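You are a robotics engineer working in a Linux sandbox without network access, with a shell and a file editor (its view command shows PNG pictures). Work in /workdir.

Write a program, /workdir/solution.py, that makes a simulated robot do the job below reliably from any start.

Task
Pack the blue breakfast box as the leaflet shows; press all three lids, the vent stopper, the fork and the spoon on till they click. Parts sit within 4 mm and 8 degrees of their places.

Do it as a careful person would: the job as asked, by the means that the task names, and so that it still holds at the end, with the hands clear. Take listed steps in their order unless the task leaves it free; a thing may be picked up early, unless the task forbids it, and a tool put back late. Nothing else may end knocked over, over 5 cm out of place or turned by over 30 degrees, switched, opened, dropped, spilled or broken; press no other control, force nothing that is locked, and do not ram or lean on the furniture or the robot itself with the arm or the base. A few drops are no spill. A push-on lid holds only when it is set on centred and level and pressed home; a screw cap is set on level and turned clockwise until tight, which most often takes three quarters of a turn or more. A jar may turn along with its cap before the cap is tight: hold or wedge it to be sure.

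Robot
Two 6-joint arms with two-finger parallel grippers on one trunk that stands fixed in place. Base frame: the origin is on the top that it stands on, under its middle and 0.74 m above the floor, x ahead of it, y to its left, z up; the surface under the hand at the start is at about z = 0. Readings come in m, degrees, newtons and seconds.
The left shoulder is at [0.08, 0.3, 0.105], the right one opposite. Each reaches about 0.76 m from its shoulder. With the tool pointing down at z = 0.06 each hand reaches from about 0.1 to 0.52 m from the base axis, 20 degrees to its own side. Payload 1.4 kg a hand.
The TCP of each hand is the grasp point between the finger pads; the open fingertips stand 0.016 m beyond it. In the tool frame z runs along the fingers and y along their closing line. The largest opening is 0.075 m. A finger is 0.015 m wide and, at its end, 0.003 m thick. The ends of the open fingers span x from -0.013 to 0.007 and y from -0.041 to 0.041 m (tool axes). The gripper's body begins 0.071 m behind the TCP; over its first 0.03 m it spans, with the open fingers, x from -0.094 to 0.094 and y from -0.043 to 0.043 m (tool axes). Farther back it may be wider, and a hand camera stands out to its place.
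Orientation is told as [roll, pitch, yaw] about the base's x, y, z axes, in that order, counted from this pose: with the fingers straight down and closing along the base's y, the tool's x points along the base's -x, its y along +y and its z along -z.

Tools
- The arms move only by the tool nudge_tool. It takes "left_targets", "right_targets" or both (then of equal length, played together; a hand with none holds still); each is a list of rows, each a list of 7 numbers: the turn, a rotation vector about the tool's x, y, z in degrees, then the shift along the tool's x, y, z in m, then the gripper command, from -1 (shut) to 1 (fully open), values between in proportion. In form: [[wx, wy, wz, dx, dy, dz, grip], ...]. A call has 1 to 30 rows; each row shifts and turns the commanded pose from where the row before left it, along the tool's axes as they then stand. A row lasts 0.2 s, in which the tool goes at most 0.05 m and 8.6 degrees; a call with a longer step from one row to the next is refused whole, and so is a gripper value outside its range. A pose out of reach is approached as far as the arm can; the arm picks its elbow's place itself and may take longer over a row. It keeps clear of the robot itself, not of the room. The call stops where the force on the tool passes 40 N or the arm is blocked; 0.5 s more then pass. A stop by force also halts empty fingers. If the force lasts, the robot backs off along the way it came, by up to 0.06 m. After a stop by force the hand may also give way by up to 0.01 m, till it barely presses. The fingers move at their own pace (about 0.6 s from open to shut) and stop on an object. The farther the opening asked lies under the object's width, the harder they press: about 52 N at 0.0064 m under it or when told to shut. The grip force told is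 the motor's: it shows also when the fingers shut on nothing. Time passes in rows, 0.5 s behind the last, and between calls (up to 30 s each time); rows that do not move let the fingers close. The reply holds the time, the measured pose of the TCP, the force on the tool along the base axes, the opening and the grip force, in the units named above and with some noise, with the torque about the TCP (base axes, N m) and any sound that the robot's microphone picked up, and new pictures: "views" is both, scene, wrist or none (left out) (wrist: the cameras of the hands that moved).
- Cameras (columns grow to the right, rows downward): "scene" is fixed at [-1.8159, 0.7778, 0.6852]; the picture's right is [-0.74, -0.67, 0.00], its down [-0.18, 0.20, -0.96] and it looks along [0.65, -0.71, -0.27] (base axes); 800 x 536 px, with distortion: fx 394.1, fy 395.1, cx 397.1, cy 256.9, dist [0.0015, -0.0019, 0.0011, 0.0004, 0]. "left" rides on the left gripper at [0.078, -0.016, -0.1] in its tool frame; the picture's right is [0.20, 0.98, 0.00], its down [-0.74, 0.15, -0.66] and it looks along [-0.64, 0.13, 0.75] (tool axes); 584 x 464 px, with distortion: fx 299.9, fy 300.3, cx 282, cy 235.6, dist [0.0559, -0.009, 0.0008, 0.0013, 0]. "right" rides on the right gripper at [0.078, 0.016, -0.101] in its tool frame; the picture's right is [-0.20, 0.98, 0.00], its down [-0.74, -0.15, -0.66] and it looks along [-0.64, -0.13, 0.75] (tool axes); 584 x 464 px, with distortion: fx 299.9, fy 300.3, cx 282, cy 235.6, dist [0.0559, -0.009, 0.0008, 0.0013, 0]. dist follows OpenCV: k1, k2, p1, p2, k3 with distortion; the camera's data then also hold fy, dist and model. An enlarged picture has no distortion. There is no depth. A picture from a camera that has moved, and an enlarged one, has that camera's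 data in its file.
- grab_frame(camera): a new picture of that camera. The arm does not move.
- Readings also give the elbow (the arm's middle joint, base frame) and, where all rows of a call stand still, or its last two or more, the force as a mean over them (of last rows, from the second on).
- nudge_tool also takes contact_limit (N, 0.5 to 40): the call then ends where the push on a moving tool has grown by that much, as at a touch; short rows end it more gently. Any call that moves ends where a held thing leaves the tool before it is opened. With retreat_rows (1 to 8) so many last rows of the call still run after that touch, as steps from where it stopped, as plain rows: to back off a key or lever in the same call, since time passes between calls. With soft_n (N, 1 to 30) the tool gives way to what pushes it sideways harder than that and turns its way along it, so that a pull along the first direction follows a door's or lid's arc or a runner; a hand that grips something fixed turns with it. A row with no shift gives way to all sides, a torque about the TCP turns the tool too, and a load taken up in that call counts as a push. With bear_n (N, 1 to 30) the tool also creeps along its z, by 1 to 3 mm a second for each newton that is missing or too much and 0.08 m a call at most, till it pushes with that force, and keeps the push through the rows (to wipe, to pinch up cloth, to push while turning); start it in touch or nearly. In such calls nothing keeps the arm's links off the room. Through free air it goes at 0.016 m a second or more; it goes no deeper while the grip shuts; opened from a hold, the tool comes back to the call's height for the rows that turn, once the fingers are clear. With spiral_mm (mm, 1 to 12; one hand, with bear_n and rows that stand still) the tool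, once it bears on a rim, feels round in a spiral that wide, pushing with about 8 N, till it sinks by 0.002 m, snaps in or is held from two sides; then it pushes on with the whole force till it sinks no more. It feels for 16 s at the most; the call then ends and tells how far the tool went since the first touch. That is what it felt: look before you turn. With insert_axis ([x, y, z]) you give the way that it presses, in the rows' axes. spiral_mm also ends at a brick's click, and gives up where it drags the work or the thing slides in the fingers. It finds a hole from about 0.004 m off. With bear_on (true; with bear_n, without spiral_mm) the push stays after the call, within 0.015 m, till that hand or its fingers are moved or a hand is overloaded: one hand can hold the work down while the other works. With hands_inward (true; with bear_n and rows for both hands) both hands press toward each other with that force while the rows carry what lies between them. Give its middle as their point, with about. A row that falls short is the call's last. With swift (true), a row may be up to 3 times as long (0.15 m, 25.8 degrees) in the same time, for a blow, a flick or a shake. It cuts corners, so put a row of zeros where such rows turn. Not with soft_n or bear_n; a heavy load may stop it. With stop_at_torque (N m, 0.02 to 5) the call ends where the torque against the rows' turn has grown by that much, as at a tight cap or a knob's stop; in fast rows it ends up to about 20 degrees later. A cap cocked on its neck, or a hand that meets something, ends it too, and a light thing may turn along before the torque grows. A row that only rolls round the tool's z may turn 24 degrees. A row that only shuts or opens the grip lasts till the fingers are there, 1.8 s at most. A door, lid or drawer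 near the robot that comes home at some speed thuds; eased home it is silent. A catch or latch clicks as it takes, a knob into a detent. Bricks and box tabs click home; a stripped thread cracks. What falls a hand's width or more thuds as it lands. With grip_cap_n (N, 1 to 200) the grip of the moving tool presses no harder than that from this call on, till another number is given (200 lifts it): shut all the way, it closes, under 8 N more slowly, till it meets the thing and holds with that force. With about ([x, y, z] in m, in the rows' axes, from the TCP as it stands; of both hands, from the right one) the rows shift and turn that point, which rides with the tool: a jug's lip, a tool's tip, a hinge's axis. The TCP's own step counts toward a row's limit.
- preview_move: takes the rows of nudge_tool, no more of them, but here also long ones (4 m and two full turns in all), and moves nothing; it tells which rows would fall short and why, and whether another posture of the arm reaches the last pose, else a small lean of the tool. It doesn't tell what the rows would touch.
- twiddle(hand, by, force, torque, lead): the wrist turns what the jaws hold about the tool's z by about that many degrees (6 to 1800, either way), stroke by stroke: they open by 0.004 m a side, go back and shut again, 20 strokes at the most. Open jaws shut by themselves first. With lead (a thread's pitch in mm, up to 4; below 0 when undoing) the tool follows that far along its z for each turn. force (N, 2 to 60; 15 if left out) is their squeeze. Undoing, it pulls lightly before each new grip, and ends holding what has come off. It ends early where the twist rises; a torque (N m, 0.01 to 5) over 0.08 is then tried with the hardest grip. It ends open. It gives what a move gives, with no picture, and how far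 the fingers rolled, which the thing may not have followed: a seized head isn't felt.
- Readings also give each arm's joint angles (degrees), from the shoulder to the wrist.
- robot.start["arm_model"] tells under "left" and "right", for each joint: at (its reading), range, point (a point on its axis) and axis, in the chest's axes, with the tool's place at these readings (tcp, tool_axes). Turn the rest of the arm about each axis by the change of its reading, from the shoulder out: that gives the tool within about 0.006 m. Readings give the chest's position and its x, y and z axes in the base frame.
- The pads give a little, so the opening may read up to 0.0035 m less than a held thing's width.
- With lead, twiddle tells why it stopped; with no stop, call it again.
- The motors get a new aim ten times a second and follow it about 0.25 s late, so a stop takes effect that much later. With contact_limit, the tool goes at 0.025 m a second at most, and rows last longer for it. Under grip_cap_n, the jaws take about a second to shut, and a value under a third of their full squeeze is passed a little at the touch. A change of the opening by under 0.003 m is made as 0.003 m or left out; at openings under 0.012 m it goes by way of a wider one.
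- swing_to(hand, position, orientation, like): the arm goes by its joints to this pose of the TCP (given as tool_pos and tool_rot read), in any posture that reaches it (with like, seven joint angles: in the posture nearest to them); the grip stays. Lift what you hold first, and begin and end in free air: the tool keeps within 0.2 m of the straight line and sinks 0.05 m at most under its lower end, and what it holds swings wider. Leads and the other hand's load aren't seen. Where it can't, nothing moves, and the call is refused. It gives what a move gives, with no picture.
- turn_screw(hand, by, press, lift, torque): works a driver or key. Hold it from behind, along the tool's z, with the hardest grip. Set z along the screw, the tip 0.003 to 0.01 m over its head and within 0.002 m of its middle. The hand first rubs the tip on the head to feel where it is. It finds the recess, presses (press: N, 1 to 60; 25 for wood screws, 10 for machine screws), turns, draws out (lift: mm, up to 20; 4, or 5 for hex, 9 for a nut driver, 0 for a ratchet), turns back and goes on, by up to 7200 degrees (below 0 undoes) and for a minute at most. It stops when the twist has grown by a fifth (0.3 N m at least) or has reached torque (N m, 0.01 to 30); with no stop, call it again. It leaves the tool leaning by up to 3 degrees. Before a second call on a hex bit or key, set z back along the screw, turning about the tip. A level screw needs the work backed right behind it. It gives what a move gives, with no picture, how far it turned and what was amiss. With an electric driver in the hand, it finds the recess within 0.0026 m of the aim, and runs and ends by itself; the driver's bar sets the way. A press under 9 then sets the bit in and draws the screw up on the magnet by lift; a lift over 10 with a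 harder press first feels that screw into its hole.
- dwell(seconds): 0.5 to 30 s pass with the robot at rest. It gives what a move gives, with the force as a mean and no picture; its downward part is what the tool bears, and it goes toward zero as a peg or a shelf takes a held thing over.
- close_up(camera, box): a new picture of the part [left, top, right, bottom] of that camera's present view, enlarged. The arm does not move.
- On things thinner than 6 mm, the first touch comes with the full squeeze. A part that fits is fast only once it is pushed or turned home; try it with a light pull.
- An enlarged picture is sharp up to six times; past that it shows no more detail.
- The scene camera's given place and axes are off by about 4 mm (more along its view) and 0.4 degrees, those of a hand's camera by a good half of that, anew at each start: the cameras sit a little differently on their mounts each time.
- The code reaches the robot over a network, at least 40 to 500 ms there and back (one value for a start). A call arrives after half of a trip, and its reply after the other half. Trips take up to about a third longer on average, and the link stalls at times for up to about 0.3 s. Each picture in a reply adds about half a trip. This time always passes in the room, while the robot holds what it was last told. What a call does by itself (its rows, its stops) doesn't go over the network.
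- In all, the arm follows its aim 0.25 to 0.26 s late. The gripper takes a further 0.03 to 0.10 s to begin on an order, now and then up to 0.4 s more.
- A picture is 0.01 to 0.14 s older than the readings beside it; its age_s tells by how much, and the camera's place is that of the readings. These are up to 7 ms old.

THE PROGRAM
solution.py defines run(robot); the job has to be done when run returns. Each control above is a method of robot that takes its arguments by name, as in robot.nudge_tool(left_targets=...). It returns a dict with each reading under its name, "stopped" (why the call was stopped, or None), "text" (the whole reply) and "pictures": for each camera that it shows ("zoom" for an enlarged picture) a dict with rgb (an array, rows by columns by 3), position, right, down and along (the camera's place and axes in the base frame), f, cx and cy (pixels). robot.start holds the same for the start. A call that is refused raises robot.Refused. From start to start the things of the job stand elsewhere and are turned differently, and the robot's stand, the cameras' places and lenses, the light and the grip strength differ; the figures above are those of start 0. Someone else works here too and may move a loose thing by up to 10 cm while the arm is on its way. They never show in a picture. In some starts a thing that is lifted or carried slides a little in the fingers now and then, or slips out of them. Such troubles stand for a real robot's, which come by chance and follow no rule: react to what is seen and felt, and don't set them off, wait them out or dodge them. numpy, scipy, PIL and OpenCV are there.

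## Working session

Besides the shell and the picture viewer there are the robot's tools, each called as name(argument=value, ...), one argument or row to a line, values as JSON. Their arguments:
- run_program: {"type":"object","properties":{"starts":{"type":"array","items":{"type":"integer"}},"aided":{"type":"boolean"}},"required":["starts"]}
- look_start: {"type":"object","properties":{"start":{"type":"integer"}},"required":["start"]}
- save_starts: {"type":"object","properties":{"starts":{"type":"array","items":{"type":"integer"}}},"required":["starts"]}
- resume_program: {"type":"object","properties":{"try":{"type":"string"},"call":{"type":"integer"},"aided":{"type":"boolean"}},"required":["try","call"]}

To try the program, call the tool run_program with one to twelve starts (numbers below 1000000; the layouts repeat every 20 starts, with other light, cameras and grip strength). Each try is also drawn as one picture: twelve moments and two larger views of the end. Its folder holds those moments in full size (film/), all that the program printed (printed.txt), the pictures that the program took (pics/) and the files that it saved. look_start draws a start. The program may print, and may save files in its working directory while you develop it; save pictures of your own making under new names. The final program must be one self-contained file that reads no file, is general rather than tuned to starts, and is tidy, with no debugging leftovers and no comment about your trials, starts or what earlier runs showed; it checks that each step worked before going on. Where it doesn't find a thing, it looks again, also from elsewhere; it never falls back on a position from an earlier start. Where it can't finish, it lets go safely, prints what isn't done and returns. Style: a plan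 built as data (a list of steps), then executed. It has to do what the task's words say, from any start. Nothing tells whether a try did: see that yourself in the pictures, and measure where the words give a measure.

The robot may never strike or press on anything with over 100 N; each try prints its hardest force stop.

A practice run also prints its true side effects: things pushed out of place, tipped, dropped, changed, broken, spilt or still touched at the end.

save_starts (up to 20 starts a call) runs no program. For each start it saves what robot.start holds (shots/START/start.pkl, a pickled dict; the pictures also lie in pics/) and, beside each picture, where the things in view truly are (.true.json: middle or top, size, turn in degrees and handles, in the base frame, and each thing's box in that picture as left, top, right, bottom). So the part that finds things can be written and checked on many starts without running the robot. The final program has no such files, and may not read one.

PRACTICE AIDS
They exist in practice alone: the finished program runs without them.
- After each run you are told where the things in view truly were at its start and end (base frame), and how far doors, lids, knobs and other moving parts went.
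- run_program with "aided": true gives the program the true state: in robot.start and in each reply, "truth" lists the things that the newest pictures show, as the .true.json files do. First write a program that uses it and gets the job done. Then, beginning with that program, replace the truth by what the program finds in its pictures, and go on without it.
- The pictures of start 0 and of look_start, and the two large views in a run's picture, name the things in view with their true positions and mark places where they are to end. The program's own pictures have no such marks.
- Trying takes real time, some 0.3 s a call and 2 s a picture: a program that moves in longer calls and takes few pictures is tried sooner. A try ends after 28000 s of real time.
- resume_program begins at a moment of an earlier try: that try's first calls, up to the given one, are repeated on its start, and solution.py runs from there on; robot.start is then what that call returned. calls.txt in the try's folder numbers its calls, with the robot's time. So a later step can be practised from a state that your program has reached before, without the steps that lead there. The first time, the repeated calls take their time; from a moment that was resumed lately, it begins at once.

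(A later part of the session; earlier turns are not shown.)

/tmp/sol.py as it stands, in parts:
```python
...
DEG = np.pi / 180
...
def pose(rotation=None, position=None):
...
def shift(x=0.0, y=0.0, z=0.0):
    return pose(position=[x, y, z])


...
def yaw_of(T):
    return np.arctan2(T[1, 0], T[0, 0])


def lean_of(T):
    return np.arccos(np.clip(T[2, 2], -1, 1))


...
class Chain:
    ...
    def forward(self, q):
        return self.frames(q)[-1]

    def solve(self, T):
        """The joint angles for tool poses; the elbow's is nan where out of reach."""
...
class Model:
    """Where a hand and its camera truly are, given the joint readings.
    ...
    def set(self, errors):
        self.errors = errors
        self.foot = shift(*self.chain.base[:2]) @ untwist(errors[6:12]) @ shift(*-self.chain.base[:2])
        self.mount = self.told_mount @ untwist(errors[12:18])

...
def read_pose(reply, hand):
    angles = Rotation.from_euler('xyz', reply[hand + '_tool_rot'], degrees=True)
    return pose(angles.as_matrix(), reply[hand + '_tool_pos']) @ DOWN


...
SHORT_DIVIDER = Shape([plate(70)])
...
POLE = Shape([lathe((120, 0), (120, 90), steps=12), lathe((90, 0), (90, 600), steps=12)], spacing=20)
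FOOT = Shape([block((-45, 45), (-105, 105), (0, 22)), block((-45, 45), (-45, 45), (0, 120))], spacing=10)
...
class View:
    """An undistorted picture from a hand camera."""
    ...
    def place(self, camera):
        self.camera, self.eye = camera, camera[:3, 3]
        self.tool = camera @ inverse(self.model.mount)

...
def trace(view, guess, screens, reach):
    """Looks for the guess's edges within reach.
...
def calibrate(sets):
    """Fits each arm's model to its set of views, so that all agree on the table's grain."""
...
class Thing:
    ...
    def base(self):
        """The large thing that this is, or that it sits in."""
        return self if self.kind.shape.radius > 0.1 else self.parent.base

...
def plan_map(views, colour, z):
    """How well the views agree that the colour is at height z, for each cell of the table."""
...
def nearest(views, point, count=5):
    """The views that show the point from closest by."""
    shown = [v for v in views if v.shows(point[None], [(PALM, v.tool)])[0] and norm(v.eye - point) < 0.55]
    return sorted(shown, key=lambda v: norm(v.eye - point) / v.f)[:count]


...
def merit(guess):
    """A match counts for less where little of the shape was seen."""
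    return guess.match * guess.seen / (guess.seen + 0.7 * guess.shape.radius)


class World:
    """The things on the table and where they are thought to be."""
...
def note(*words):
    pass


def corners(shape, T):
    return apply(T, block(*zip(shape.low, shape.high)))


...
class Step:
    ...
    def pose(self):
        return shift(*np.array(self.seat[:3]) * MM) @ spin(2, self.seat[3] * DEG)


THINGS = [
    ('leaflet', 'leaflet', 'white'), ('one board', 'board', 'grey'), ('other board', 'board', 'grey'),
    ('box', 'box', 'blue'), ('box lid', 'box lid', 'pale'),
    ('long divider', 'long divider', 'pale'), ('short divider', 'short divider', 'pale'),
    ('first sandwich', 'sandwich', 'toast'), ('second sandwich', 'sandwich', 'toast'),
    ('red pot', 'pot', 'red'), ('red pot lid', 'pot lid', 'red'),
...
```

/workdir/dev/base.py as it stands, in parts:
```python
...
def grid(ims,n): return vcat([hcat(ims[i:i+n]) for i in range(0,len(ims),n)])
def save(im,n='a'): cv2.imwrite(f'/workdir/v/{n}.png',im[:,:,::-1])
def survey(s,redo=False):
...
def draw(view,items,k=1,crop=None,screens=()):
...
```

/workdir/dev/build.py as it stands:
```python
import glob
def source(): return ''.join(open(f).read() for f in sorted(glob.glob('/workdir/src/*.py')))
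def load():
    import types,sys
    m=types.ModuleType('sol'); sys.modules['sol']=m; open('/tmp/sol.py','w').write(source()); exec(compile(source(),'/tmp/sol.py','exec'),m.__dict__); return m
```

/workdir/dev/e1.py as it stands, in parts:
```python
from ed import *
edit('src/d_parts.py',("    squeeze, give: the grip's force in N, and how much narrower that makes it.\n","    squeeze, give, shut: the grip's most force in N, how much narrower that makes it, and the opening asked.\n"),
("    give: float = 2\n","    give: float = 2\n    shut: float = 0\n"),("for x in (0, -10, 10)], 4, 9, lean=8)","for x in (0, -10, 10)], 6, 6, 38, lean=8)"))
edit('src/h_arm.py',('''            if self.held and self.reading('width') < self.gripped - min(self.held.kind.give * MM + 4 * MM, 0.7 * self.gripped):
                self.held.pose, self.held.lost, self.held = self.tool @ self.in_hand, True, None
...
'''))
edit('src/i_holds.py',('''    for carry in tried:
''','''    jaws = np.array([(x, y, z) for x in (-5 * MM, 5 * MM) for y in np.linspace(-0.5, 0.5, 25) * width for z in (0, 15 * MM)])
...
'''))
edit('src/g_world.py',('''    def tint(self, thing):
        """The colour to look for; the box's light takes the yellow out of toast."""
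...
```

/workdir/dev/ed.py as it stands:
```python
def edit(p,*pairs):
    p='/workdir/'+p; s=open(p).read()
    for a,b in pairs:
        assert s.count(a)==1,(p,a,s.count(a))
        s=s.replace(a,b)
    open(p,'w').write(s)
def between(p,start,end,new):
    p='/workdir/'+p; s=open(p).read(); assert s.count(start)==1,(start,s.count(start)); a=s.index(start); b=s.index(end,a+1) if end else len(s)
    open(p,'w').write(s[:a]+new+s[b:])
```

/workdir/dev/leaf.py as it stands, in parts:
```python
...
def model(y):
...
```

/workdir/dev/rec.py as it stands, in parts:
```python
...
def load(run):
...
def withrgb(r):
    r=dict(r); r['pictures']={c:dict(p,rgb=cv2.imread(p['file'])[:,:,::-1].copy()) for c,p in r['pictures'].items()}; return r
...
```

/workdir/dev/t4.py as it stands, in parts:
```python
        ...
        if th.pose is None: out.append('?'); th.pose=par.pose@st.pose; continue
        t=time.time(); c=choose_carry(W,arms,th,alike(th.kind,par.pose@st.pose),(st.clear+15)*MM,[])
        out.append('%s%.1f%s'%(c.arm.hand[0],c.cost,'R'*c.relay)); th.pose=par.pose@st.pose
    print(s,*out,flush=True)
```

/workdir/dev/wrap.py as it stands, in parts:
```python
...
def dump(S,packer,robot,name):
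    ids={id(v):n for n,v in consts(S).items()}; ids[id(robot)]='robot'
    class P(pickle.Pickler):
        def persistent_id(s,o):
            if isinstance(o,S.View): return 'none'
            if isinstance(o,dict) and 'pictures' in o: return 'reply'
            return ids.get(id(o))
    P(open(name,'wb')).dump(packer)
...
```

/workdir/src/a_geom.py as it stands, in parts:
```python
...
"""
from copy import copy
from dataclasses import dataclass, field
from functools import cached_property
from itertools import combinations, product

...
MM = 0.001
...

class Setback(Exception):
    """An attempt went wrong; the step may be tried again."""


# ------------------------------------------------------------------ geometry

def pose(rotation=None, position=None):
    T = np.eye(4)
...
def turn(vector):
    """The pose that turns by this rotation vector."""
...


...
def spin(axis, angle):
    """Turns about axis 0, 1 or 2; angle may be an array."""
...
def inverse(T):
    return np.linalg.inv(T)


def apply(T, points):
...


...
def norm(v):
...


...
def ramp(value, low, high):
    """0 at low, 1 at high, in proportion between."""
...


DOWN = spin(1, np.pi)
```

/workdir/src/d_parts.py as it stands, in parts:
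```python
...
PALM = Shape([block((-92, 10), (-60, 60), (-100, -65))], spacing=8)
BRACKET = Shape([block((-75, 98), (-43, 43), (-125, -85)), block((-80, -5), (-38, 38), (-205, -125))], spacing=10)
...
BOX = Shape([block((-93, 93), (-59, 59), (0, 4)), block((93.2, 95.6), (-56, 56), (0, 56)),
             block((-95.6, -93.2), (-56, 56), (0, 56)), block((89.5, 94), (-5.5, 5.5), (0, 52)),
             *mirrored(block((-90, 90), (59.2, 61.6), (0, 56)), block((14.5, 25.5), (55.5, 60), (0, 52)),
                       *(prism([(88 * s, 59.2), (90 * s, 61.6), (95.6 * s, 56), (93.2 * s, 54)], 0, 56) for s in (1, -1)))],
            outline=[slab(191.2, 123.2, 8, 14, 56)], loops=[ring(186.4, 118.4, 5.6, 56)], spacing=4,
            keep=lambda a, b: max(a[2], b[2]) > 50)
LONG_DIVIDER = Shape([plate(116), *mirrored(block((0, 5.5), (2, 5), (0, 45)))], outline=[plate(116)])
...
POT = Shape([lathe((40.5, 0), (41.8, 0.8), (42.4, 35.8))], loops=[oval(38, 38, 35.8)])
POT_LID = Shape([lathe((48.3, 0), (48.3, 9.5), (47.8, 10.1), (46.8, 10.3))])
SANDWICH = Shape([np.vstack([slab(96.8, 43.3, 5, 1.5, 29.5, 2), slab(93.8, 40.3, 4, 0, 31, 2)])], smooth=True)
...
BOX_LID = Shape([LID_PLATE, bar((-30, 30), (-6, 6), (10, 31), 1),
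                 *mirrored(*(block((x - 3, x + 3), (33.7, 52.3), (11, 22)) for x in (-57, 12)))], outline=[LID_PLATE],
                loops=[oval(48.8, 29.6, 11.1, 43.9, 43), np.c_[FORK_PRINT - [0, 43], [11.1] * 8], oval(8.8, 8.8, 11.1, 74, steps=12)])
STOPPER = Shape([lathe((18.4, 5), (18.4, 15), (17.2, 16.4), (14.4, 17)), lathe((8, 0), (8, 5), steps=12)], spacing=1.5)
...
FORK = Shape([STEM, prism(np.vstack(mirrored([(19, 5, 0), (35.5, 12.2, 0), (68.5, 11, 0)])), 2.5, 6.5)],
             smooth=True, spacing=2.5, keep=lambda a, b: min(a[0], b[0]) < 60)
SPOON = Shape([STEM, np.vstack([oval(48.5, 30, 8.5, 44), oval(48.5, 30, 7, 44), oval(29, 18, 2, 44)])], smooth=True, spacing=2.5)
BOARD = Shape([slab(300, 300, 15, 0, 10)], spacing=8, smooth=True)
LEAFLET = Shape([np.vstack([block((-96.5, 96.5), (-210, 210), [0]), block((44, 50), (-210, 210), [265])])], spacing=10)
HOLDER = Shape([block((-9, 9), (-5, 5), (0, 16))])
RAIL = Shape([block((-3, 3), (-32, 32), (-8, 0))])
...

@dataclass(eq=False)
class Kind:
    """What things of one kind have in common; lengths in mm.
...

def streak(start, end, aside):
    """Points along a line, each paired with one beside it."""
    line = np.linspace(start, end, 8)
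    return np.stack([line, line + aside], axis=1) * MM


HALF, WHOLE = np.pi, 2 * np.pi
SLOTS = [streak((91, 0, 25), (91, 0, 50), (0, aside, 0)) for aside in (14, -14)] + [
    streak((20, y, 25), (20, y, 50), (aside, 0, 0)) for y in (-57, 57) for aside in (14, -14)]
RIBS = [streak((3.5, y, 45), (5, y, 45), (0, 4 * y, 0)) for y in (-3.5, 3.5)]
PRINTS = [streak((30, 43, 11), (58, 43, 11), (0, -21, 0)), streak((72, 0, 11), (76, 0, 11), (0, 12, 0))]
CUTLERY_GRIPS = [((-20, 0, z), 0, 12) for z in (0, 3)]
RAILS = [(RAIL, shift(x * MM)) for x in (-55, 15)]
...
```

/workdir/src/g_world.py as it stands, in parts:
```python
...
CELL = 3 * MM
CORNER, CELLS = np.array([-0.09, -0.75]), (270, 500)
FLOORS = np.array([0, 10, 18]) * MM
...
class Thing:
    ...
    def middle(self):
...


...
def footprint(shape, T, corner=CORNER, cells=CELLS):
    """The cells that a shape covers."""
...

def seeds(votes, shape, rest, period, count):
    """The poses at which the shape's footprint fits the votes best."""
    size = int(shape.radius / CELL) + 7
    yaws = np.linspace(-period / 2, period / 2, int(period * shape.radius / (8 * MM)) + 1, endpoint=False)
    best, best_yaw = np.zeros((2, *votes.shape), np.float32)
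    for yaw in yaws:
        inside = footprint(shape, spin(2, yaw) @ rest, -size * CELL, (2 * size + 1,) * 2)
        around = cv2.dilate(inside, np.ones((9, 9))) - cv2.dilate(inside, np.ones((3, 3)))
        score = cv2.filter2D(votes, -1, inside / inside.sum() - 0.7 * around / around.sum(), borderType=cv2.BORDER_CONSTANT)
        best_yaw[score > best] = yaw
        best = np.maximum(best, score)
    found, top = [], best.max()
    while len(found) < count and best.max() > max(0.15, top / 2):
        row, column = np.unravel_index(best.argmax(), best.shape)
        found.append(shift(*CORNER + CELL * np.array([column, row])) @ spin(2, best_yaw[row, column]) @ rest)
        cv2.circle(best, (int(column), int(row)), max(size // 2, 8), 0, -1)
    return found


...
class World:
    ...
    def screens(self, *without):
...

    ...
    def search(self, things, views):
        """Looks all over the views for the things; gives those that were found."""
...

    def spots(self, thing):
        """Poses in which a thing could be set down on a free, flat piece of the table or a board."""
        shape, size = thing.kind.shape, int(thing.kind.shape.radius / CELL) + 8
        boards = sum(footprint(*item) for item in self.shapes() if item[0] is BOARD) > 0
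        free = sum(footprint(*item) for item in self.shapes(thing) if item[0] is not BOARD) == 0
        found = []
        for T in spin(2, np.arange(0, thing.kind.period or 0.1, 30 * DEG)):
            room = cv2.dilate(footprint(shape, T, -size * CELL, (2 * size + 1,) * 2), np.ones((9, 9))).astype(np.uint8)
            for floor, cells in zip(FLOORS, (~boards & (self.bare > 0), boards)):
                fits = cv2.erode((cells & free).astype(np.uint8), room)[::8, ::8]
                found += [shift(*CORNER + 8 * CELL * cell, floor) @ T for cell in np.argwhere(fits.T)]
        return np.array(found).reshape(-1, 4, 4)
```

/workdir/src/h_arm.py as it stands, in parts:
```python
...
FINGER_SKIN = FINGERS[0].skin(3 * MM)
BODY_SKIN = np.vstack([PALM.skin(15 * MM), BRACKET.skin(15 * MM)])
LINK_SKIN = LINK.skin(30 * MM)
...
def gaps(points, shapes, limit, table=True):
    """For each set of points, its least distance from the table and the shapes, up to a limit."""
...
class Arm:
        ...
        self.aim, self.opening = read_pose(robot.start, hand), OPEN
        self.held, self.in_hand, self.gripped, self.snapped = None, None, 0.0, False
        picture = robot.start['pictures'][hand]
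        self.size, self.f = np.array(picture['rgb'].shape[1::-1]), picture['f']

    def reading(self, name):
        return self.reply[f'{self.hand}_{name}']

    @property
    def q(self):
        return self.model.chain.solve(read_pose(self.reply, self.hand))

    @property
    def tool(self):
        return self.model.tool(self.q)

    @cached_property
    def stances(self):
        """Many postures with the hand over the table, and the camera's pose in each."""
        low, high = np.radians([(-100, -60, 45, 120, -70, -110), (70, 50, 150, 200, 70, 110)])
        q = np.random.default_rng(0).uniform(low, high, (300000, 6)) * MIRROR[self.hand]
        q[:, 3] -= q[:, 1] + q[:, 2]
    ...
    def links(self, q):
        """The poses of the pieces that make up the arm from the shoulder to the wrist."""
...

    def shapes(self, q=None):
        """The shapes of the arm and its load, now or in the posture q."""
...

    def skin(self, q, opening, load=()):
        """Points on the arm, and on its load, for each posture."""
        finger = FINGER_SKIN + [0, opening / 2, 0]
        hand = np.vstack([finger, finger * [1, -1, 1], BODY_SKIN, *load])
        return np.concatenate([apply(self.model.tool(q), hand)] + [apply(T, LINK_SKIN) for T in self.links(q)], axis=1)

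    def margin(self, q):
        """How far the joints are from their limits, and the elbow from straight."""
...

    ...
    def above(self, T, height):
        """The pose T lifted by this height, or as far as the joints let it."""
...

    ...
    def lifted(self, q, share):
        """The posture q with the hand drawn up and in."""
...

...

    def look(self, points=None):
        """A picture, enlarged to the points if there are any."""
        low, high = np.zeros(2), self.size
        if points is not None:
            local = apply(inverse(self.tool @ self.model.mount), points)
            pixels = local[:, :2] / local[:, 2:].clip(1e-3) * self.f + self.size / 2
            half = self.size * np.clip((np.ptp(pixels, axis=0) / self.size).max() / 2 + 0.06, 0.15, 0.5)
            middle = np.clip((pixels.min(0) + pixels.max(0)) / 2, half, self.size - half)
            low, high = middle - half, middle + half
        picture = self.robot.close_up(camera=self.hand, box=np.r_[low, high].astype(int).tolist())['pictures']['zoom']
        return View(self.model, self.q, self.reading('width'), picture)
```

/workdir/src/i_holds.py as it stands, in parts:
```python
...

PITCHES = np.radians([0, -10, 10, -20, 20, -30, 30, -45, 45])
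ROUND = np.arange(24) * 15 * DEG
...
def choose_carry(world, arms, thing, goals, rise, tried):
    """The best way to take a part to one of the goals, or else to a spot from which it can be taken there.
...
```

```bash
cd /workdir; cat dev/probe.py dev/t5.py; ./lg 020_start17 93 104 250;  ./lg 020_start17 177 186 250
```

```text
import pickle,numpy as np,build
def run(robot):
    S=build.load(); arm=S.Arm(robot,'left'); ch=arm.model.chain; out=[]
    now=S.read_pose(robot.start,'left'); rng=np.random.default_rng(int(robot.start['left_tool_pos'][0]*1e4))
    while len(out)<260:
        phi=rng.uniform(-115,60)*S.DEG; z=rng.uniform(0.015,0.1); yaw=rng.uniform(-np.pi,np.pi); pitch=rng.choice([0,0,10,-10,20,-20,30,-30])*S.DEG
        path=np.array([S.shift(*ch.base[:2],z)@S.spin(2,phi)@S.shift(r)@S.spin(2,yaw)@S.DOWN@S.spin(1,pitch) for r in np.arange(0.22,0.075,-0.006)])
        m=arm.margin(ch.solve(path))
        if m[:12].min()<3*S.DEG: continue
        path=path[:np.argmax(np.r_[m<2*S.DEG,True])]
        q0=ch.solve(path[0]); pre=ch.forward(np.linspace(arm.q,q0,6)[1:-1]); P=list(pre)+list(path); rows=[]; last=now
        for T in P:
            x=S.twist(S.inverse(last)@T); rows.append([*np.degrees(x[:3]).tolist(),*x[3:].tolist(),1]); last=T
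        try: r=robot.preview_move(left_targets=rows)
        except robot.Refused as e: print(e); continue
        out.append((np.array(P),{k:v for k,v in r.items() if k!='pictures'}))
    pickle.dump(out,open('probe.pkl','wb'))
    for P,r in out[:3]: print(len(P),str(r)[:700])
from base import *
import re
st=pickle.load(open('/workdir/shots/0/start.pkl','rb')); ch=Chain(st,'left')
D=pickle.load(open('/workdir/runs/017_start0/probe.pkl','rb')); B=[];OK=[]
for P,r in D:
    m=re.search(r"row (\d+): the arm would meet the robot's body; short by ([\d.]+)",r['text'])
    if m and int(m[1])>5:
        i=int(m[1])-1; T=P[i].copy(); T[:3,3]+=(P[i-1]-P[i])[:3,3]/0.006*min(float(m[2]),0.006); B.append(T); OK+=list(P[4:i-1])
    elif 'fall short' not in r['text']: OK+=list(P[4:])
B=np.array(B); OK=np.array(OK); print(len(B),len(OK))
q=ch.solve(B); rel=B[:,:3,3]-ch.base; r=norm(rel[:,:2])*1000; phi=np.degrees(np.arctan2(rel[:,1],rel[:,0]))
loc=spin(2,-np.radians(phi))@B; yaw=np.degrees(np.arctan2(loc[:,1,0],loc[:,0,0])); lean=loc[:,:2,2]
for i in np.lexsort((yaw,phi//45))[::3]: print('phi%4.0f z%3.0f xdir%5.0f lean%s r%4.0f'%(phi[i],B[i,2,3]*1000,yaw[i],lean[i].round(1),r[i]),np.degrees(q[i]).round())
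print('----')
def f(x,T):
    n=(len(x)-2)//3; c=np.c_[x[:n],np.zeros(n),x[n:2*n]]; p=apply(T,c)-[*ch.base[:2],0]
    d=np.hypot(norm(p[...,:2]),np.maximum(p[...,2]-x[-1],0))-x[2*n:3*n]
    return d.min(1)
rng=np.random.default_rng(0)
for n in (1,2,3):
    best=None
    for k in range(25):
        x0=np.r_[rng.uniform(-.08,.08,n),rng.uniform(-.15,0,n),rng.uniform(.07,.14,n),0,0.1]
        r=least_squares(lambda x:np.r_[f(x,B),np.minimum(f(x,OK[::5]),0)],x0,loss='soft_l1',f_scale=0.003)
        if best is None or r.cost<best.cost: best=r
    e=f(best.x,B)*1000; print(n,(best.x*1000).round(),np.percentile(e,[0,5,25,50,75,90,95,100]).round(),'ok',np.percentile(f(best.x,OK)*1000,[0,1,5]).round())
for i in np.argsort(-e)[:14]: print('e%3.0f phi%4.0f z%3.0f xdir%5.0f lean%s r%4.0f'%(e[i],phi[i],B[i,2,3]*1000,yaw[i],lean[i].round(1),norm(rel[i,:2])*1000),np.degrees(q[i]).round())
#93/34 sight box [0.3 -0.1 0.3 0.4 1.4 0.7] m1.00 s464
#93/34 sight short divider [0 0 -0.4 0.2 0 0] m1.00 s60
#93/34 seated [0 0 -0.4 -0.4 0.2 0] est(57.7 0.4 26.8 -0.4) true(58.1 0 27 0 t0)
#93/34 STEP red pot
#93/34 carry red pot left 5.01 True 10
 .95 r n27 [170 -533.6 219.1] F [2 -3 3] w74.8 g0 
 .96 l n14 [183.6 291.9 109.3] F [1 0 -1] w75 g0 
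#97/35 sight red pot [0 0 0 -1.2 0.2 -0.1] m1.00 s149
 .98 l n5 [183.7 296 71.1] F [-0 -0 1] w53.9 g0 
#99/36 sight red pot [0 0 0.1 0.1 0.3 -0.3] m1.00 s151
 .100 l n2 cont=15 [183.2 294.7 65.6] F [-0 0 1] w53.9 g0 
 .101 l n4 cont=15 [183.2 295.6 64.8] F [0 -1 0] w53.9 g0 {'left hand out of reach, approached as far as the arm can': "row 1 (row 1: the arm would meet the robot's body; short by 0.004 m and 0 degrees)"}
 .102 l n2 [184 295.9 79.3] F [1 0 -1] w53.9 g0 
#102/36 down 30.8 [-0.1 0.1 0.1 4.9 1 -30.4]
 .103 l n5 [184.1 295.1 139.4] F [-0 1 -1] w53.9 g0 
#103/36 setback the fingers did not get round the red pot
#103/36 carry red pot left 7.8 False 9.91
 .104 l n8 [182.3 296.1 114 ] F [2 0 3] w75 g0 
#177/56 sight box [0 0 0 -0.3 -1.7 0.4] m1.00 s253
#177/56 sight green pot [0 0 0 0.2 0.3 0.1] m1.00 s133
#177/56 seated [0 0 0 0.1 -0.4 0.1] est(57.6 30.5 22 0) true(57.5 31 22 0 t0)
#177/56 STEP red pot lid
#177/56 carry red pot lid left 3.98 False 6.82
 .178 r n16 [170.1 -528.8 219.5] F [1 -3 2] w75 g0 
 .179 l n9 [182.8 378.8 94.6] F [1 -0 1] w75 g0 
#180/57 sight red pot lid [5.4 1 0 -0.6 -1 -0.4] m0.92 s255
 .181 l n6 [186.4 375.9 72.9] F [1 0 1] w62.9 g0 {'left hand out of reach, approached as far as the arm can': "row 4 (row 4: the arm would meet the robot's body; short by 0.008 m and 0 degrees)"}
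#182/58 sight red pot lid [0 0 0 0.8 0.1 -0.7] m0.94 s243
 .183 l n6 cont=15 [186.2 376 73 ] F [-0 0 -0] w60.1 g0 {'left hand out of reach, approached as far as the arm can': "row 1 (row 1: the arm would meet the robot's body; short by 0.005 m and 1 degrees)"}
 .184 l n2 [186.5 376.9 99.6] F [0 0 -1] w60.1 g0 
#184/58 down 67.4 [0.3 -0.8 0.1 -2 -0.8 -67.4]
 .185 l n6 [188.5 376.4 160.3] F [-2 -1 -4] w60.1 g0 
#185/58 setback the fingers did not get round the red pot lid
#185/58 carry red pot lid left 5.39 False 8.93
 .186 l n13 [184.2 377.4 95.3] F [2 -1 1] w75 g0 
```

```bash
cd /workdir; ./py t5.py | sed -n '1p;/----/,$p'; ./py - <<'EOF'
import pickle
D=pickle.load(open('/workdir/runs/017_start0/probe.pkl','rb'))
for P,r in D[:4]: print(len(P),r)
EOF
```

```text
215 3286
----
1 [-23. -68. 144.   0.  75.] [-29. -17.  -5.   1.  13.  30.  42. 102.] ok [-25. -10.   3.]
2 [131. -30. -76. -58.  56. 139.   3.  81.] [-20. -11.  -4.   0.  10.  22.  30. 103.] ok [-22.  -5.   4.]
3 [134. 113. -30. -81. -15. -58.  54.  32. 139.  36.  79.] [-20. -10.  -4.   0.   8.  22.  30. 103.] ok [-21.  -5.   4.]
e103 phi -73 z 93 xdir  102 lean[-0.1  0.5] r 220 [-99.   8. 114.  77. -23.  48.]
e 45 phi -71 z 54 xdir  143 lean[-0.3  0.2] r 142 [-86.   0. 128.  71.  -7.  21.]
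e 44 phi -67 z 73 xdir  138 lean[-0.3  0.2] r 140 [-84.  -2. 126.  75.  -8.  23.]
e 41 phi -56 z 50 xdir  155 lean[-0.5  0.2] r 130 [-68.  10. 125.  75.  -6.  11.]
e 36 phi -80 z 59 xdir  120 lean[ 0. -0.] r 154 [-93. -19. 135.  64.   0.  48.]
e 36 phi  25 z 33 xdir  149 lean[ 0.3 -0.2] r 172 [ 28. -29. 147.  45.  11.  33.]
e 35 phi  34 z 25 xdir  146 lean[-0.1  0.1] r 140 [ 22.  -6. 137.  59.  -4.  22.]
e 35 phi -46 z 54 xdir   65 lean[0.2 0.5] r 190 [-85. -13. 143.  57. -29.  75.]
e 34 phi -50 z 28 xdir   70 lean[0.2 0.5] r 184 [-89.  -7. 146.  52. -28.  69.]
e 32 phi -90 z 39 xdir -132 lean[-0.1 -0.1] r 142 [-74. -10. 136.  62.   5. -32.]
e 31 phi -77 z 58 xdir  108 lean[ 0. -0.] r 154 [-91. -21. 137.  64.   0.  58.]
e 30 phi -10 z 39 xdir  145 lean[-0.1  0.1] r 134 [-22.  -9. 136.  63.  -4.  23.]
e 29 phi -88 z 50 xdir  -96 lean[0. 0.] r 160 [-73. -21. 139.  62.  -0. -69.]
e 27 phi -79 z 68 xdir  -92 lean[-0.  -0.3] r 154 [-48. -13. 135.  69.  16. -54.]
29 {'stopped': None, 'text': "left hand would fall short: row 25, 26, 27, 28, 29 (row 25: the arm would meet the robot's body; short by 0.004 m and 0.0 degrees; no clear posture reaches the last pose from here)", 'left hand would fall short': "row 25, 26, 27, 28, 29 (row 25: the arm would meet the robot's body; short by 0.004 m and 0.0 degrees; no clear posture reaches the last pose from here)"}
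29 {'stopped': None, 'text': "left hand would fall short: row 22, 23, 24, 25, 26, 27, 28, 29 (row 22: the arm would meet the robot's body; short by 0.006 m and 0.0 degrees; no clear posture reaches the last pose from here)", 'left hand would fall short': "row 22, 23, 24, 25, 26, 27, 28, 29 (row 22: the arm would meet the robot's body; short by 0.006 m and 0.0 degrees; no clear posture reaches the last pose from here)"}
28 {'stopped': None, 'text': "left hand would fall short: row 22, 23, 24, 25, 26, 27, 28 (row 22: the arm would meet the robot's body; short by 0.009 m and 0.0 degrees; no clear posture reaches the last pose from here)", 'left hand would fall short': "row 22, 23, 24, 25, 26, 27, 28 (row 22: the arm would meet the robot's body; short by 0.009 m and 0.0 degrees; no clear posture reaches the last pose from here)"}
29 {'stopped': None, 'text': "left hand would fall short: row 25, 26, 27, 28, 29 (row 25: the arm would meet the robot's body; short by 0.006 m and 0.0 degrees; no clear posture reaches the last pose from here; it does with the tool turned by [-20.0, 20.0, 11.0] degrees about the base axes)", 'left hand would fall short': "row 25, 26, 27, 28, 29 (row 25: the arm would meet the robot's body; short by 0.006 m and 0.0 degrees; no clear posture reaches the last pose from here; it does with the tool turned by [-20.0, 20.0, 11.0] degrees about the base axes)"}
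```

```bash
cd /workdir; cat >> dev/base.py <<'EOF'
def survey_of(run):
    run='/workdir/runs/'+run; st,calls=rec.load(run); M={h:Model(st,h) for h in HANDS}; calls=calls[:34]
    V=[View(M[k['camera']],M[k['camera']].chain.solve(read_pose(p[2],k['camera'])),0.075,rec.withrgb(r)['pictures']['zoom']) for p,(n,k,r) in zip(calls,calls[1:]) if n=='close_up'][:16]
    if not os.path.exists(run+'/cal.pkl'):
        calibrate([V[:8],V[8:]]); pickle.dump(([(m.errors,m.wood) for m in M.values()],[v.camera for v in V]),open(run+'/cal.pkl','wb'))
    E,C=pickle.load(open(run+'/cal.pkl','rb'))
    for m,(e,w) in zip(M.values(),E): m.set(e); m.wood=w
    for v,c in zip(V,C): v.place(c)
    W=World(THINGS); W.fixtures=[(POLE,M['left'].foot)]+[(FOOT,m.foot@shift(*m.chain.base[:2])) for m in M.values()]
    return W,V
EOF
./py - <<'EOF'
from base import *
W,V=survey_of('020_start16')
c0=S.World.candidates
def cand(s,t,views,lost):
    g=c0(s,t,views,lost)
    if 'divider' in t.name: print(t.name,[((x.pose[:3,3]*1000).round(),round(yaw_of(x.pose)/DEG),round(x.match,2),round(merit(x),2)) for x in g])
    return g
S.World.candidates=cand
W.survey(V)
for t in W.things.values(): print(t.name,None if t.pose is None else ((t.pose[:3,3]*1000).round(),round(yaw_of(t.pose)/DEG),round(lean_of(t.pose)/DEG)))
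m=plan_map(V,'ridge',0.055)*W.table
near=nearest(V,np.array([0.259,0.13,0.04]))
ims=[cv2.resize(np.dstack([m]*3)[::-1].transpose(1,0,2)[::-1]*255,None,fx=1.1,fy=1.1).astype(np.uint8)]
for v in near[:5]: ims.append(draw(v,[],300,corners(SHORT_DIVIDER,shift(.259,.13,.01))+np.array([[a,b,0] for a in(-.03,.03) for b in (-.03,-.03,.03,.03)])))
save(grid(ims,3))
EOF
```

```text
long divider [(array([408., 132.,  11.]), -90, np.float64(0.81), np.float64(0.78)), (array([ 507., -171.,    8.]), 3, np.float64(0.16), np.float64(0.15)), (array([ 500., -133.,    8.]), 8, np.float64(0.09), np.float64(0.09))]
short divider [(array([ 507., -175.,    8.]), 4, np.float64(0.16), np.float64(0.15)), (array([ 509., -201.,    9.]), 3, np.float64(0.17), np.float64(0.16)), (array([ 303., -652.,   10.]), 70, np.float64(0.25), np.float64(0.23))]
leaflet (array([613., -68.,   2.]), 3, 1)
one board (array([ 350., -352.,   -1.]), 0, 0)
other board (array([347., 237.,  -0.]), 0, 0)
box (array([321., -76.,  -1.]), -103, 0)
box lid (array([ 410., -322.,   10.]), -90, 0)
long divider (array([408., 132.,  10.]), -90, 0)
short divider None
first sandwich (array([422., 220.,  10.]), 0, 0)
second sandwich (array([397., 325.,  10.]), -1, 0)
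red pot (array([237., 296.,  10.]), 2, 0)
red pot lid (array([288., 391.,   9.]), -1, 19)
green pot (array([184., 104.,   6.]), -5, 18)
green pot lid (array([317., 212.,  10.]), 1, 0)
stopper (array([ 170., -235.,   -0.]), -1, 0)
fork (array([ 240., -306.,   18.]), -90, 0)
spoon (array([ 300., -306.,   18.]), -90, 0)
```

View /workdir/v/a.png

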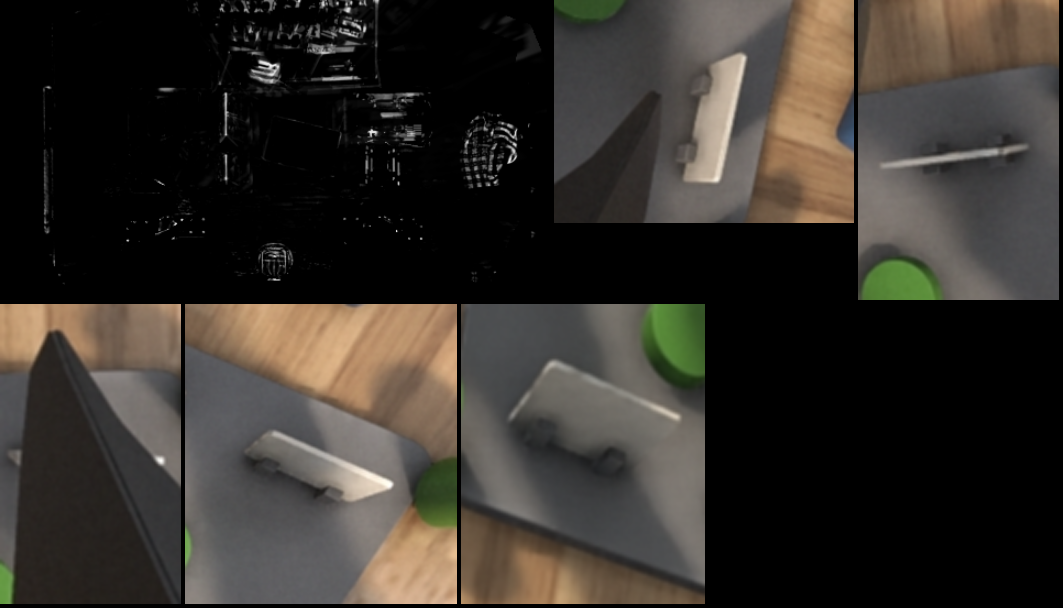

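```bash
cd /workdir; cp -r src src_bak_020; ./py - <<'EOF'
from ed import *
edit('src/a_geom.py',
("from copy import copy\nfrom dataclasses import dataclass, field\nfrom functools import cached_property\n","import re\nfrom copy import copy\nfrom dataclasses import dataclass, field\nfrom functools import cache, cached_property\n"),
('''class Setback(Exception):
    """An attempt went wrong; the step may be tried again."""
''','''class Setback(Exception):
    """An attempt went wrong; the step may be tried again."""


class DeadEnd(Exception):
    """The job cannot be finished."""
'''))
between('src/d_parts.py','@dataclass(eq=False)\nclass Kind','def streak','''UPRIGHT, ON_SIDE, ON_BACK, OVER = (0, 0, 0), (0, 90, 0), (0, -90, 0), (180, 0, 0)


@dataclass(eq=False)
class Kind:
    """What things of one kind have in common; lengths in mm and angles in degrees.

    period: the turn after which it is the same, in rad (0 if round).
    floor, level: the usual height of its underside, and the height over that at which it is looked for.
    grips: for each way that it can lie: where the fingertips go, the turn of their closing line from y, and the width there.
    squeeze, give, shut: the grip's most force in N, how much narrower that makes it, and the opening asked.
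    lean: how far it may lean.
    reach: how far from a first guess its edges are looked for.
    marks: pairs of points that differ in lightness unless it is half a turn off.
    stands: the fixtures that it rests in at first.
    rolls: how far the closing line may slope.
    """
    shape: Shape
    period: float
    floor: float
    level: float
    grips: dict = field(default_factory=lambda: {UPRIGHT: []})
    squeeze: float = 200
    give: float = 2
    shut: float = 0
    lean: float = 0.3
    reach: float = 12
    marks: tuple = ()
    stands: tuple = ()
    rolls: tuple = (0,)

    @cached_property
    def rests(self):
        """Its poses on a floor, upright first."""
        rests = [turn(np.radians(side)) @ shift(z=-self.shape.middle[2]) for side in self.grips]
        return [shift(z=-apply(T, self.shape.corners)[:, 2].min()) @ T for T in rests]

    def rest_of(self, T):
        """The number of the rest that is nearest to a pose."""
        ups = np.array([rest[2, :3] for rest in self.rests])
        return int((ups @ T[2, :3] if self.period else -np.abs(np.arccos(ups[:, 2]) - lean_of(T))).argmax())


def round_grips(width, upright, lying, over, along=0):
    """Grips across a round thing, from the height of the fingertips for each way that it lies."""
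    return {UPRIGHT: [((0, 0, upright), 0, width)], ON_SIDE: [((along, 0, lying), 0, width)], OVER: [((0, 0, over), 0, width)]}


''')
between('src/d_parts.py','CUTLERY_GRIPS =',None,'''CUTLERY_GRIPS = {UPRIGHT: [((-20, 0, z), 0, 12) for z in (0, 3)]}
RAILS = [(RAIL, shift(x * MM)) for x in (-55, 15)]
KINDS = {
    'leaflet': Kind(LEAFLET, HALF, 0, 0, reach=25),
    'board': Kind(BOARD, HALF / 2, 0, 10),
    'box': Kind(BOX, WHOLE, 0, 40, marks=SLOTS),
    'long divider': Kind(LONG_DIVIDER, WHOLE, 10, 45, {UPRIGHT: [((0, y, 31), 90, 3) for y in (-22, 22)]}, reach=3, marks=RIBS,
                         stands=[(HOLDER, shift(y=y * MM)) for y in (-35, 35)]),
    'short divider': Kind(SHORT_DIVIDER, HALF, 10, 45, {UPRIGHT: [((0, y, 31), 90, 3) for y in (0, -10, 10)]}, reach=3,
                          stands=[(HOLDER, shift(y=y * MM)) for y in (-21, 21)]),
    'pot': Kind(POT, 0, 5, 20, round_grips(41, 23, 16, 20), 10, lean=8),
    'pot lid': Kind(POT_LID, 0, 5, 7, round_grips(48, 3.5, 19, 3.5), lean=8),
    'sandwich': Kind(SANDWICH, HALF, 5, 25, {UPRIGHT: [((x, 0, 21), 0, 43) for x in (0, -10, 10)]}, 3.5, 6, 37, lean=8,
                     rolls=(0, -8, 8, -16, 16)),
    'box lid': Kind(BOX_LID, WHOLE, 8, 10, {UPRIGHT: [((0, 0, 15), 0, 12)]}, lean=4, marks=PRINTS),
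    'stopper': Kind(STOPPER, 0, 2, 12, round_grips(18, 8, 4.5, 4, 2.5), lean=8, reach=8),
    'fork': Kind(FORK, WHOLE, 18, 5, CUTLERY_GRIPS, lean=1, stands=RAILS),
    'spoon': Kind(SPOON, WHOLE, 18, 5, CUTLERY_GRIPS, lean=1, stands=RAILS),
}
''')
between('src/i_holds.py','PITCHES =',None,'''PITCHES = np.radians([0, -10, 10, -20, 20, -30, 30, -40, 40, -45, 45, -50, 50])
ROUND = np.arange(24) * 15 * DEG
HOVER, PLAY = 60 * MM, 3 * MM
RELAY = 1.5
OUTLINE = np.vstack([PALM.skin(40 * MM), BRACKET.corners[:8]])


@dataclass
class Carry:
    """How an arm takes a part somewhere: the part's pose before, the tool's pose on the part, and the part's pose after."""
    cost: float
    arm: Arm
    start: np.ndarray
    hold: np.ndarray
    width: float
    seat: np.ndarray
    relay: bool


@cache
def holds(kind, tipped):
    """The poses of the tool on a part, with the width and the cost of each."""
    found = []
    for rest, grips in list(zip(kind.rests, kind.grips.values()))[:None if tipped else 1]:
        for (rank, (tip, line, width)), flip, pitch, roll in product(enumerate(grips), (0, HALF), PITCHES, np.radians(kind.rolls)):
            low_corner = shift(np.clip(pitch / (20 * DEG), -1, 1) * 4 * MM, 0, -16 * MM)
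            tips = shift(*np.array(tip) * MM) @ shift(z=-abs(np.sin(roll)) * width * MM / 2) @ spin(2, line * DEG + flip)
            found.append((inverse(rest) @ tips @ DOWN @ spin(0, roll) @ spin(1, pitch) @ low_corner,
                          width * MM, 0.1 * (rank > 0) + abs(roll) / (4 * DEG)))
    return [np.array(column) for column in zip(*found)]


def alike(kind, T):
    """The poses that are as good as T."""
    return T @ spin(2, np.arange(0, WHOLE - 0.01, kind.period) if kind.period else ROUND)


def berth(arm, tools):
    """How far the palm is from the nearer shoulder, and from the pole."""
    palm = (inverse(arm.model.foot) @ tools)[..., :3, :] @ [-0.023, 0, -0.068, 1]
    aside = norm(np.abs(palm[..., :2]) - np.abs(arm.model.chain.base[:2]))
    return np.hypot(aside, (palm[..., 2] - 0.075).clip(0)), norm(palm[..., :2])


def reach_cost(arm, tools, rise):
    """The cost of coming down on each tool pose from rise above; inf where the joints can't."""
    cost = np.full(tools.shape[:-2], np.inf)
    steep = (tools[..., 2, 2] < -0.57) & (np.abs(tools[..., 2, 1]) < 0.45)
    tools = tools[steep]
    low, high, hover = (arm.margin(arm.model.joints(shift(z=z) @ tools)) for z in (0, rise, HOVER))
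    margin, (shoulder, pole) = np.minimum(low, high), berth(arm, tools)
    awkward = ((np.arccos(np.clip(-tools[:, 2, 2], -1, 1)) / (25 * DEG)) ** 2 + 0.6 * ramp(tools[:, 2, 0], 0, -0.5)
               + 2 * ramp(margin, 12 * DEG, 0) ** 2 + (hover < 3 * DEG)
               + 3 * ramp(shoulder, 0.18, 0.135) ** 2 + 2 * ramp(pole, 0.16, 0.13))
    cost[steep] = np.where((margin > 3 * DEG) & (shoulder > 0.12), awkward, np.inf)
    return cost


def strain(arm, tools, openings, rise, shapes):
    """The cost of reaching each tool pose, and of the little room that the hand has there."""
    flat, openings = tools.reshape(-1, 4, 4), np.broadcast_to(openings, tools.shape[:-2]).ravel()
    _, first, back = np.unique(flat.reshape(-1, 16).round(4) + 0.0, axis=0, return_index=True, return_inverse=True)
    cost = reach_cost(arm, flat[first], rise)
    able = np.flatnonzero(np.isfinite(cost))
    for some in np.array_split(able, len(able) // 40 + 1) if len(able) else ():
        room = gaps(arm.skin(arm.model.joints(flat[first[some]]), openings[first[some]]), shapes, 8 * MM)
        cost[some] += np.where(room > 0, 3 * ramp(room, 4 * MM, 0) ** 2 + 0.4 * ramp(room, 8 * MM, 4 * MM), np.inf)
    return cost[back].reshape(tools.shape[:-2])


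@dataclass
class Site:
    """A place of a part, given by its alike poses, and the cost of each hold there: by arm, pose and hold."""
    ways: np.ndarray
    costs: np.ndarray

    @property
    def least(self):
        return self.costs.min(1)


class Planner:
    """Finds the best next carry of a part: to one of its goals, or else to a spot on the way there.

    A spot serves to change the arm or the hold, or to stand up a part that lies on its side.
    """

    def __init__(self, world, arms, thing, goals, rise):
        self.world, self.arms, self.thing = world, arms, thing
        self.tipped = thing.kind.rest_of(thing.pose) > 0
        self.holds, self.widths, self.ranks = holds(thing.kind, self.tipped)
        self.holder = next((arm for arm in arms if arm.held), None)
        if self.holder:
            self.holds = np.vstack([self.holds, [inverse(self.holder.in_hand)]])
            self.widths, self.ranks = np.r_[self.widths, self.holder.gripped], np.r_[self.ranks, 0]
        self.start = self.in_hand() if self.holder else self.at_rest()
        self.goal = self.site(goals, (1 - thing.kind.give / 4) * MM, rise, world.shapes(thing))
        self.goal.costs[:, (goals[:, None] @ self.holds)[..., 2, 0] < -0.55] = np.inf

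    def site(self, ways, play, rise, shapes):
        tools = ways[:, None] @ self.holds
        return Site(ways, np.array([strain(arm, tools, self.widths + 2 * play, rise, shapes) + self.ranks for arm in self.arms]))

    def in_hand(self):
        costs = np.full((len(self.arms), 1, len(self.holds)), np.inf)
        costs[self.arms.index(self.holder), 0, -1] = 0
        return Site(self.thing.pose[None], costs)

    def at_rest(self):
        thing, world = self.thing, self.world
        site = self.site(alike(thing.kind, thing.pose), *((MM, HOVER) if thing.parent else (PLAY, HOVER / 2)), world.shapes())
        jaws = np.array([(x, y, z) for x in (-5 * MM, 5 * MM) for y in np.linspace(-0.5, 0.5, 25) for z in (0, 15 * MM)])
        jaws = apply(site.ways[:, None] @ self.holds, jaws * np.array([(1, width, 1) for width in self.widths])[:, None])
        caught = gaps(np.concatenate(jaws), world.screens(thing, thing.parent), 1 * MM, table=False) < 0
        site.costs[:, caught.reshape(jaws.shape[:2])] = np.inf
        return site

    def avoid(self, carry):
        """Makes picks like that of a failed carry cost more."""
        apart = inverse(carry.start @ carry.hold) @ self.start.ways[:, None] @ self.holds
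        angles = np.arccos(np.clip((np.trace(apart, axis1=2, axis2=3) - 2) / 2, -1, 1))
        self.start.costs[self.arms.index(carry.arm)] += 2.5 * ramp(angles, 90 * DEG, 0) * (norm(apart[..., :3, 3]) < 0.05)

    def spread(self, first, spots):
        """The cost of getting to each spot, by way of others, from a site; both are given by the costs of their holds."""
        held = first
        for _ in range(1 + 2 * self.tipped):
            there = (spots + held).min((1, 2)) + RELAY
            held = np.minimum(first, (spots + there[:, None, None]).min(0))
        return there

    def spots(self):
        """The most promising sites for setting the part down."""
        thing, kind, relief = self.thing, self.thing.kind, self.world.relief(self.thing)
        poses, rough = [], []
        for rest in range(len(kind.rests) if self.tipped and not kind.period else 1):
            free = self.world.spots(thing, kind.rests[rest])
            free = free[np.argsort(norm(free[:, :2, 3] - self.goal.ways[0, :2, 3]))[:600 + 1200 * self.tipped]]
            poses.append(free[np.random.default_rng(0).permutation(len(free))[:150]])
            tools = np.array([alike(kind, T)[::1 if kind.period else 2] for T in poses[-1]])[:, :, None] @ self.holds
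            tools[tools[..., 2, 2] < 0] *= (headroom(relief, apply(tools[tools[..., 2, 2] < 0], OUTLINE)) > 2 * MM)[:, None, None]
            rough.append(np.stack([reach_cost(arm, tools, HOVER).min(1) + self.ranks for arm in self.arms], axis=1))
        through = sum(self.spread(end.least, np.vstack(rough)) for end in (self.start, self.goal))
        chosen = [some[i] for some, costs in zip(poses, np.split(through, np.cumsum([len(p) for p in poses])))
                  for i in np.argsort(costs)[:6] if np.isfinite(costs[i])]
        return [self.site(alike(kind, T), PLAY, HOVER, self.world.shapes(thing)) for T in chosen]

    def choose(self, allows, direct=True):
        """The best carry whose two ends the robot allows, if there is one."""
        ends, spots = [self.goal] * direct, None
        while True:
            detour = (self.start.least + self.goal.least).min() - self.start.least.min() - self.goal.least.min()
            if spots is None and not (direct and detour < 2 * RELAY) and not self.thing.parent and self.thing.kind.stable:
                spots = self.spots()
                ends += spots
            if not ends:
                return None
            onward = np.r_[[0] * direct, self.spread(self.goal.least, np.array([s.least for s in spots])) if spots else []]
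            totals = np.array([self.start.least + end.least + cost for end, cost in zip(ends, onward)])
            if not np.isfinite(totals.min()):
                return None
            end, arm, hold = np.unravel_index(totals.argmin(), totals.shape)
            poses = []
            for site in (self.start, ends[end]):
                way = site.costs[arm, :, hold].argmin()
                tool = site.ways[way] @ self.holds[hold]
                if not (site is self.start and self.holder or allows(self.arms[arm], tool)):
                    site.costs[arm][np.abs(site.ways[:, None] @ self.holds - tool).max((2, 3)) < 0.1] = np.inf
                    break
                poses.append(site.ways[way])
            else:
                return Carry(totals.min(), self.arms[arm], poses[0], self.holds[hold], self.widths[hold], poses[1], ends[end] is not self.goal)
''')
edit('src/d_parts.py',("    def rest_of(self, T):",'''    @property
    def stable(self):
        """Whether it stands on its own."""
        return np.ptp(self.shape.corners, axis=0)[:2].min() > 10 * MM

    def rest_of(self, T):'''))
edit('src/h_arm.py',
('''        finger = FINGER_SKIN + [0, opening / 2, 0]
        hand = np.vstack([finger, finger * [1, -1, 1], BODY_SKIN, *load])
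        return np.concatenate([apply(self.model.tool(q), hand)] + [apply(T, LINK_SKIN) for T in self.links(q)], axis=1)
''','''        tool, finger = self.model.tool(q), FINGER_SKIN + np.multiply.outer(opening, [[0, 0.5, 0]])
        hand = [apply(tool, points) for points in (finger, finger * [1, -1, 1], BODY_SKIN, *load)]
        return np.concatenate(hand + [apply(T, LINK_SKIN) for T in self.links(q)], axis=1)
'''),
('''    def look(self''','''    def allows(self, T):
        """Whether the robot, which keeps a wide berth of itself, lets the tool come down on T."""
        joints = self.model.joints(np.array([self.above(T, HOVER), self.above(T, HOVER / 2), shift(z=-4 * MM) @ T]))
        poses = self.model.chain.forward(np.vstack([np.linspace(self.q, self.lifted(joints[0], 0.5), 6), joints]))
        rows = [[*np.degrees(step[:3]).tolist(), *step[3:].tolist(), 1] for step in map(twist, inverse(poses[:-1]) @ poses[1:])]
        try:
            short = re.search(r'short: row ([\\d, ]+)', self.robot.preview_move(**{self.hand + '_targets': rows})['text'])
        except self.robot.Refused:
            return True
        note('allows', self.hand, T[:3, 3] * 1000, short and short.string[:150])
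        return not short or int(short[1].split(',')[-1]) < len(rows) - 2

    def look(self'''))
between('src/g_world.py','    def spots(self',None,'''    def relief(self, thing):
        """The height of what stands on each cell of the table, but for the thing."""
        return np.max([footprint(shape, T) * apply(T, shape.corners)[:, 2].max() for shape, T in self.shapes(thing)], axis=0)

    def spots(self, thing, rest):
        """Poses in which a thing could be laid on a free, flat piece of the table or a board."""
        shape, size = thing.kind.shape, int(thing.kind.shape.radius / CELL) + 8
        boards = sum(footprint(*item) for item in self.shapes() if item[0] is BOARD) > 0
        free = sum(footprint(*item) for item in self.shapes(thing) if item[0] is not BOARD) == 0
        found = []
        for T in spin(2, np.arange(0, thing.kind.period_at(rest) or 0.1, 30 * DEG)) @ rest:
            room = cv2.dilate(footprint(shape, T, -size * CELL, (2 * size + 1,) * 2), np.ones((9, 9))).astype(np.uint8)
            for floor, cells in zip(FLOORS, (~boards & (self.bare > 0), boards)):
                fits = cv2.erode((cells & free).astype(np.uint8), room)[::8, ::8]
                found += [shift(*CORNER + 8 * CELL * cell, floor) @ T for cell in np.argwhere(fits.T)]
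        return np.array(found).reshape(-1, 4, 4)
''')
edit('src/d_parts.py',("    def rest_of(self, T):",'''    def period_at(self, rest):
        return self.period if abs(rest[2, 2]) > 0.5 else WHOLE

    def rest_of(self, T):'''))
edit('src/g_world.py',("def seeds(votes",'''def headroom(relief, points):
    """For each set of points, its least height over the relief."""
    cells = ((points[..., :2] - CORNER) / CELL).astype(int).clip(0, np.array(CELLS) - 1)
    return (points[..., 2] - relief[cells[..., 1], cells[..., 0]]).min(-1)


def seeds(votes'''))
edit('dev/t4.py',("t=time.time(); c=choose_carry(W,arms,th,alike(th.kind,par.pose@st.pose),(st.clear+15)*MM,[])\n        out.append('%s%.1f%s'%(c.arm.hand[0],c.cost,'R'*c.relay)); th.pose=par.pose@st.pose",
"""t=time.time(); o=''
        for k in range(4):
            c=Planner(W,arms,th,alike(th.kind,par.pose@st.pose),(st.clear+15)*MM).choose(lambda a,T:True)
            if not c: o+='NONE'; break
            o+='%s%.1f'%(c.arm.hand[0],c.cost)+('(%d>%d)'%tuple(np.arccos(-(T@c.hold)[2,2])/DEG+.5 for T in (c.start,c.seat)) if th.kind.rest_of(th.pose) else ''); th.pose=c.seat
            if not c.relay: break
        out.append(o+('[%ds]'%(time.time()-t) if time.time()-t>5 else '')); th.pose=par.pose@st.pose"""))
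EOF
time ./py t4.py 1 3 6 14 18 2>&1 | tail -20
```

```text
1 l1.6 ? l2.1 r12.5(10>10)r10.7(45>45)r2.2[19s] l2.9 l2.1 l1.4 l3.6 r1.3 ? r1.7 r3.1
3 l1.6 l1.7 l3.8 l11.2(50>40)r2.2[13s] l3.9 l2.2 l1.4 l1.8 r1.3 ? r4.7 r1.7
6 l0.9 l0.8 l1.6 l2.2 l1.1 l1.3 l6.0 l1.6 l6.4l0.6 ? l0.9 l0.9
14 l1.5 l1.3 l2.4 l2.3 l1.6 l2.1 l1.4 l1.4 r12.9l1.6 ? r4.4 r1.7
18 l2.8 r2.6 ? r2.7 l3.5 l3.7r1.3[8s] l2.6 l4.7 r1.3 ? r1.7 r1.7
real	1m19.786s
user	1m18.329s
sys	0m0.420s
```

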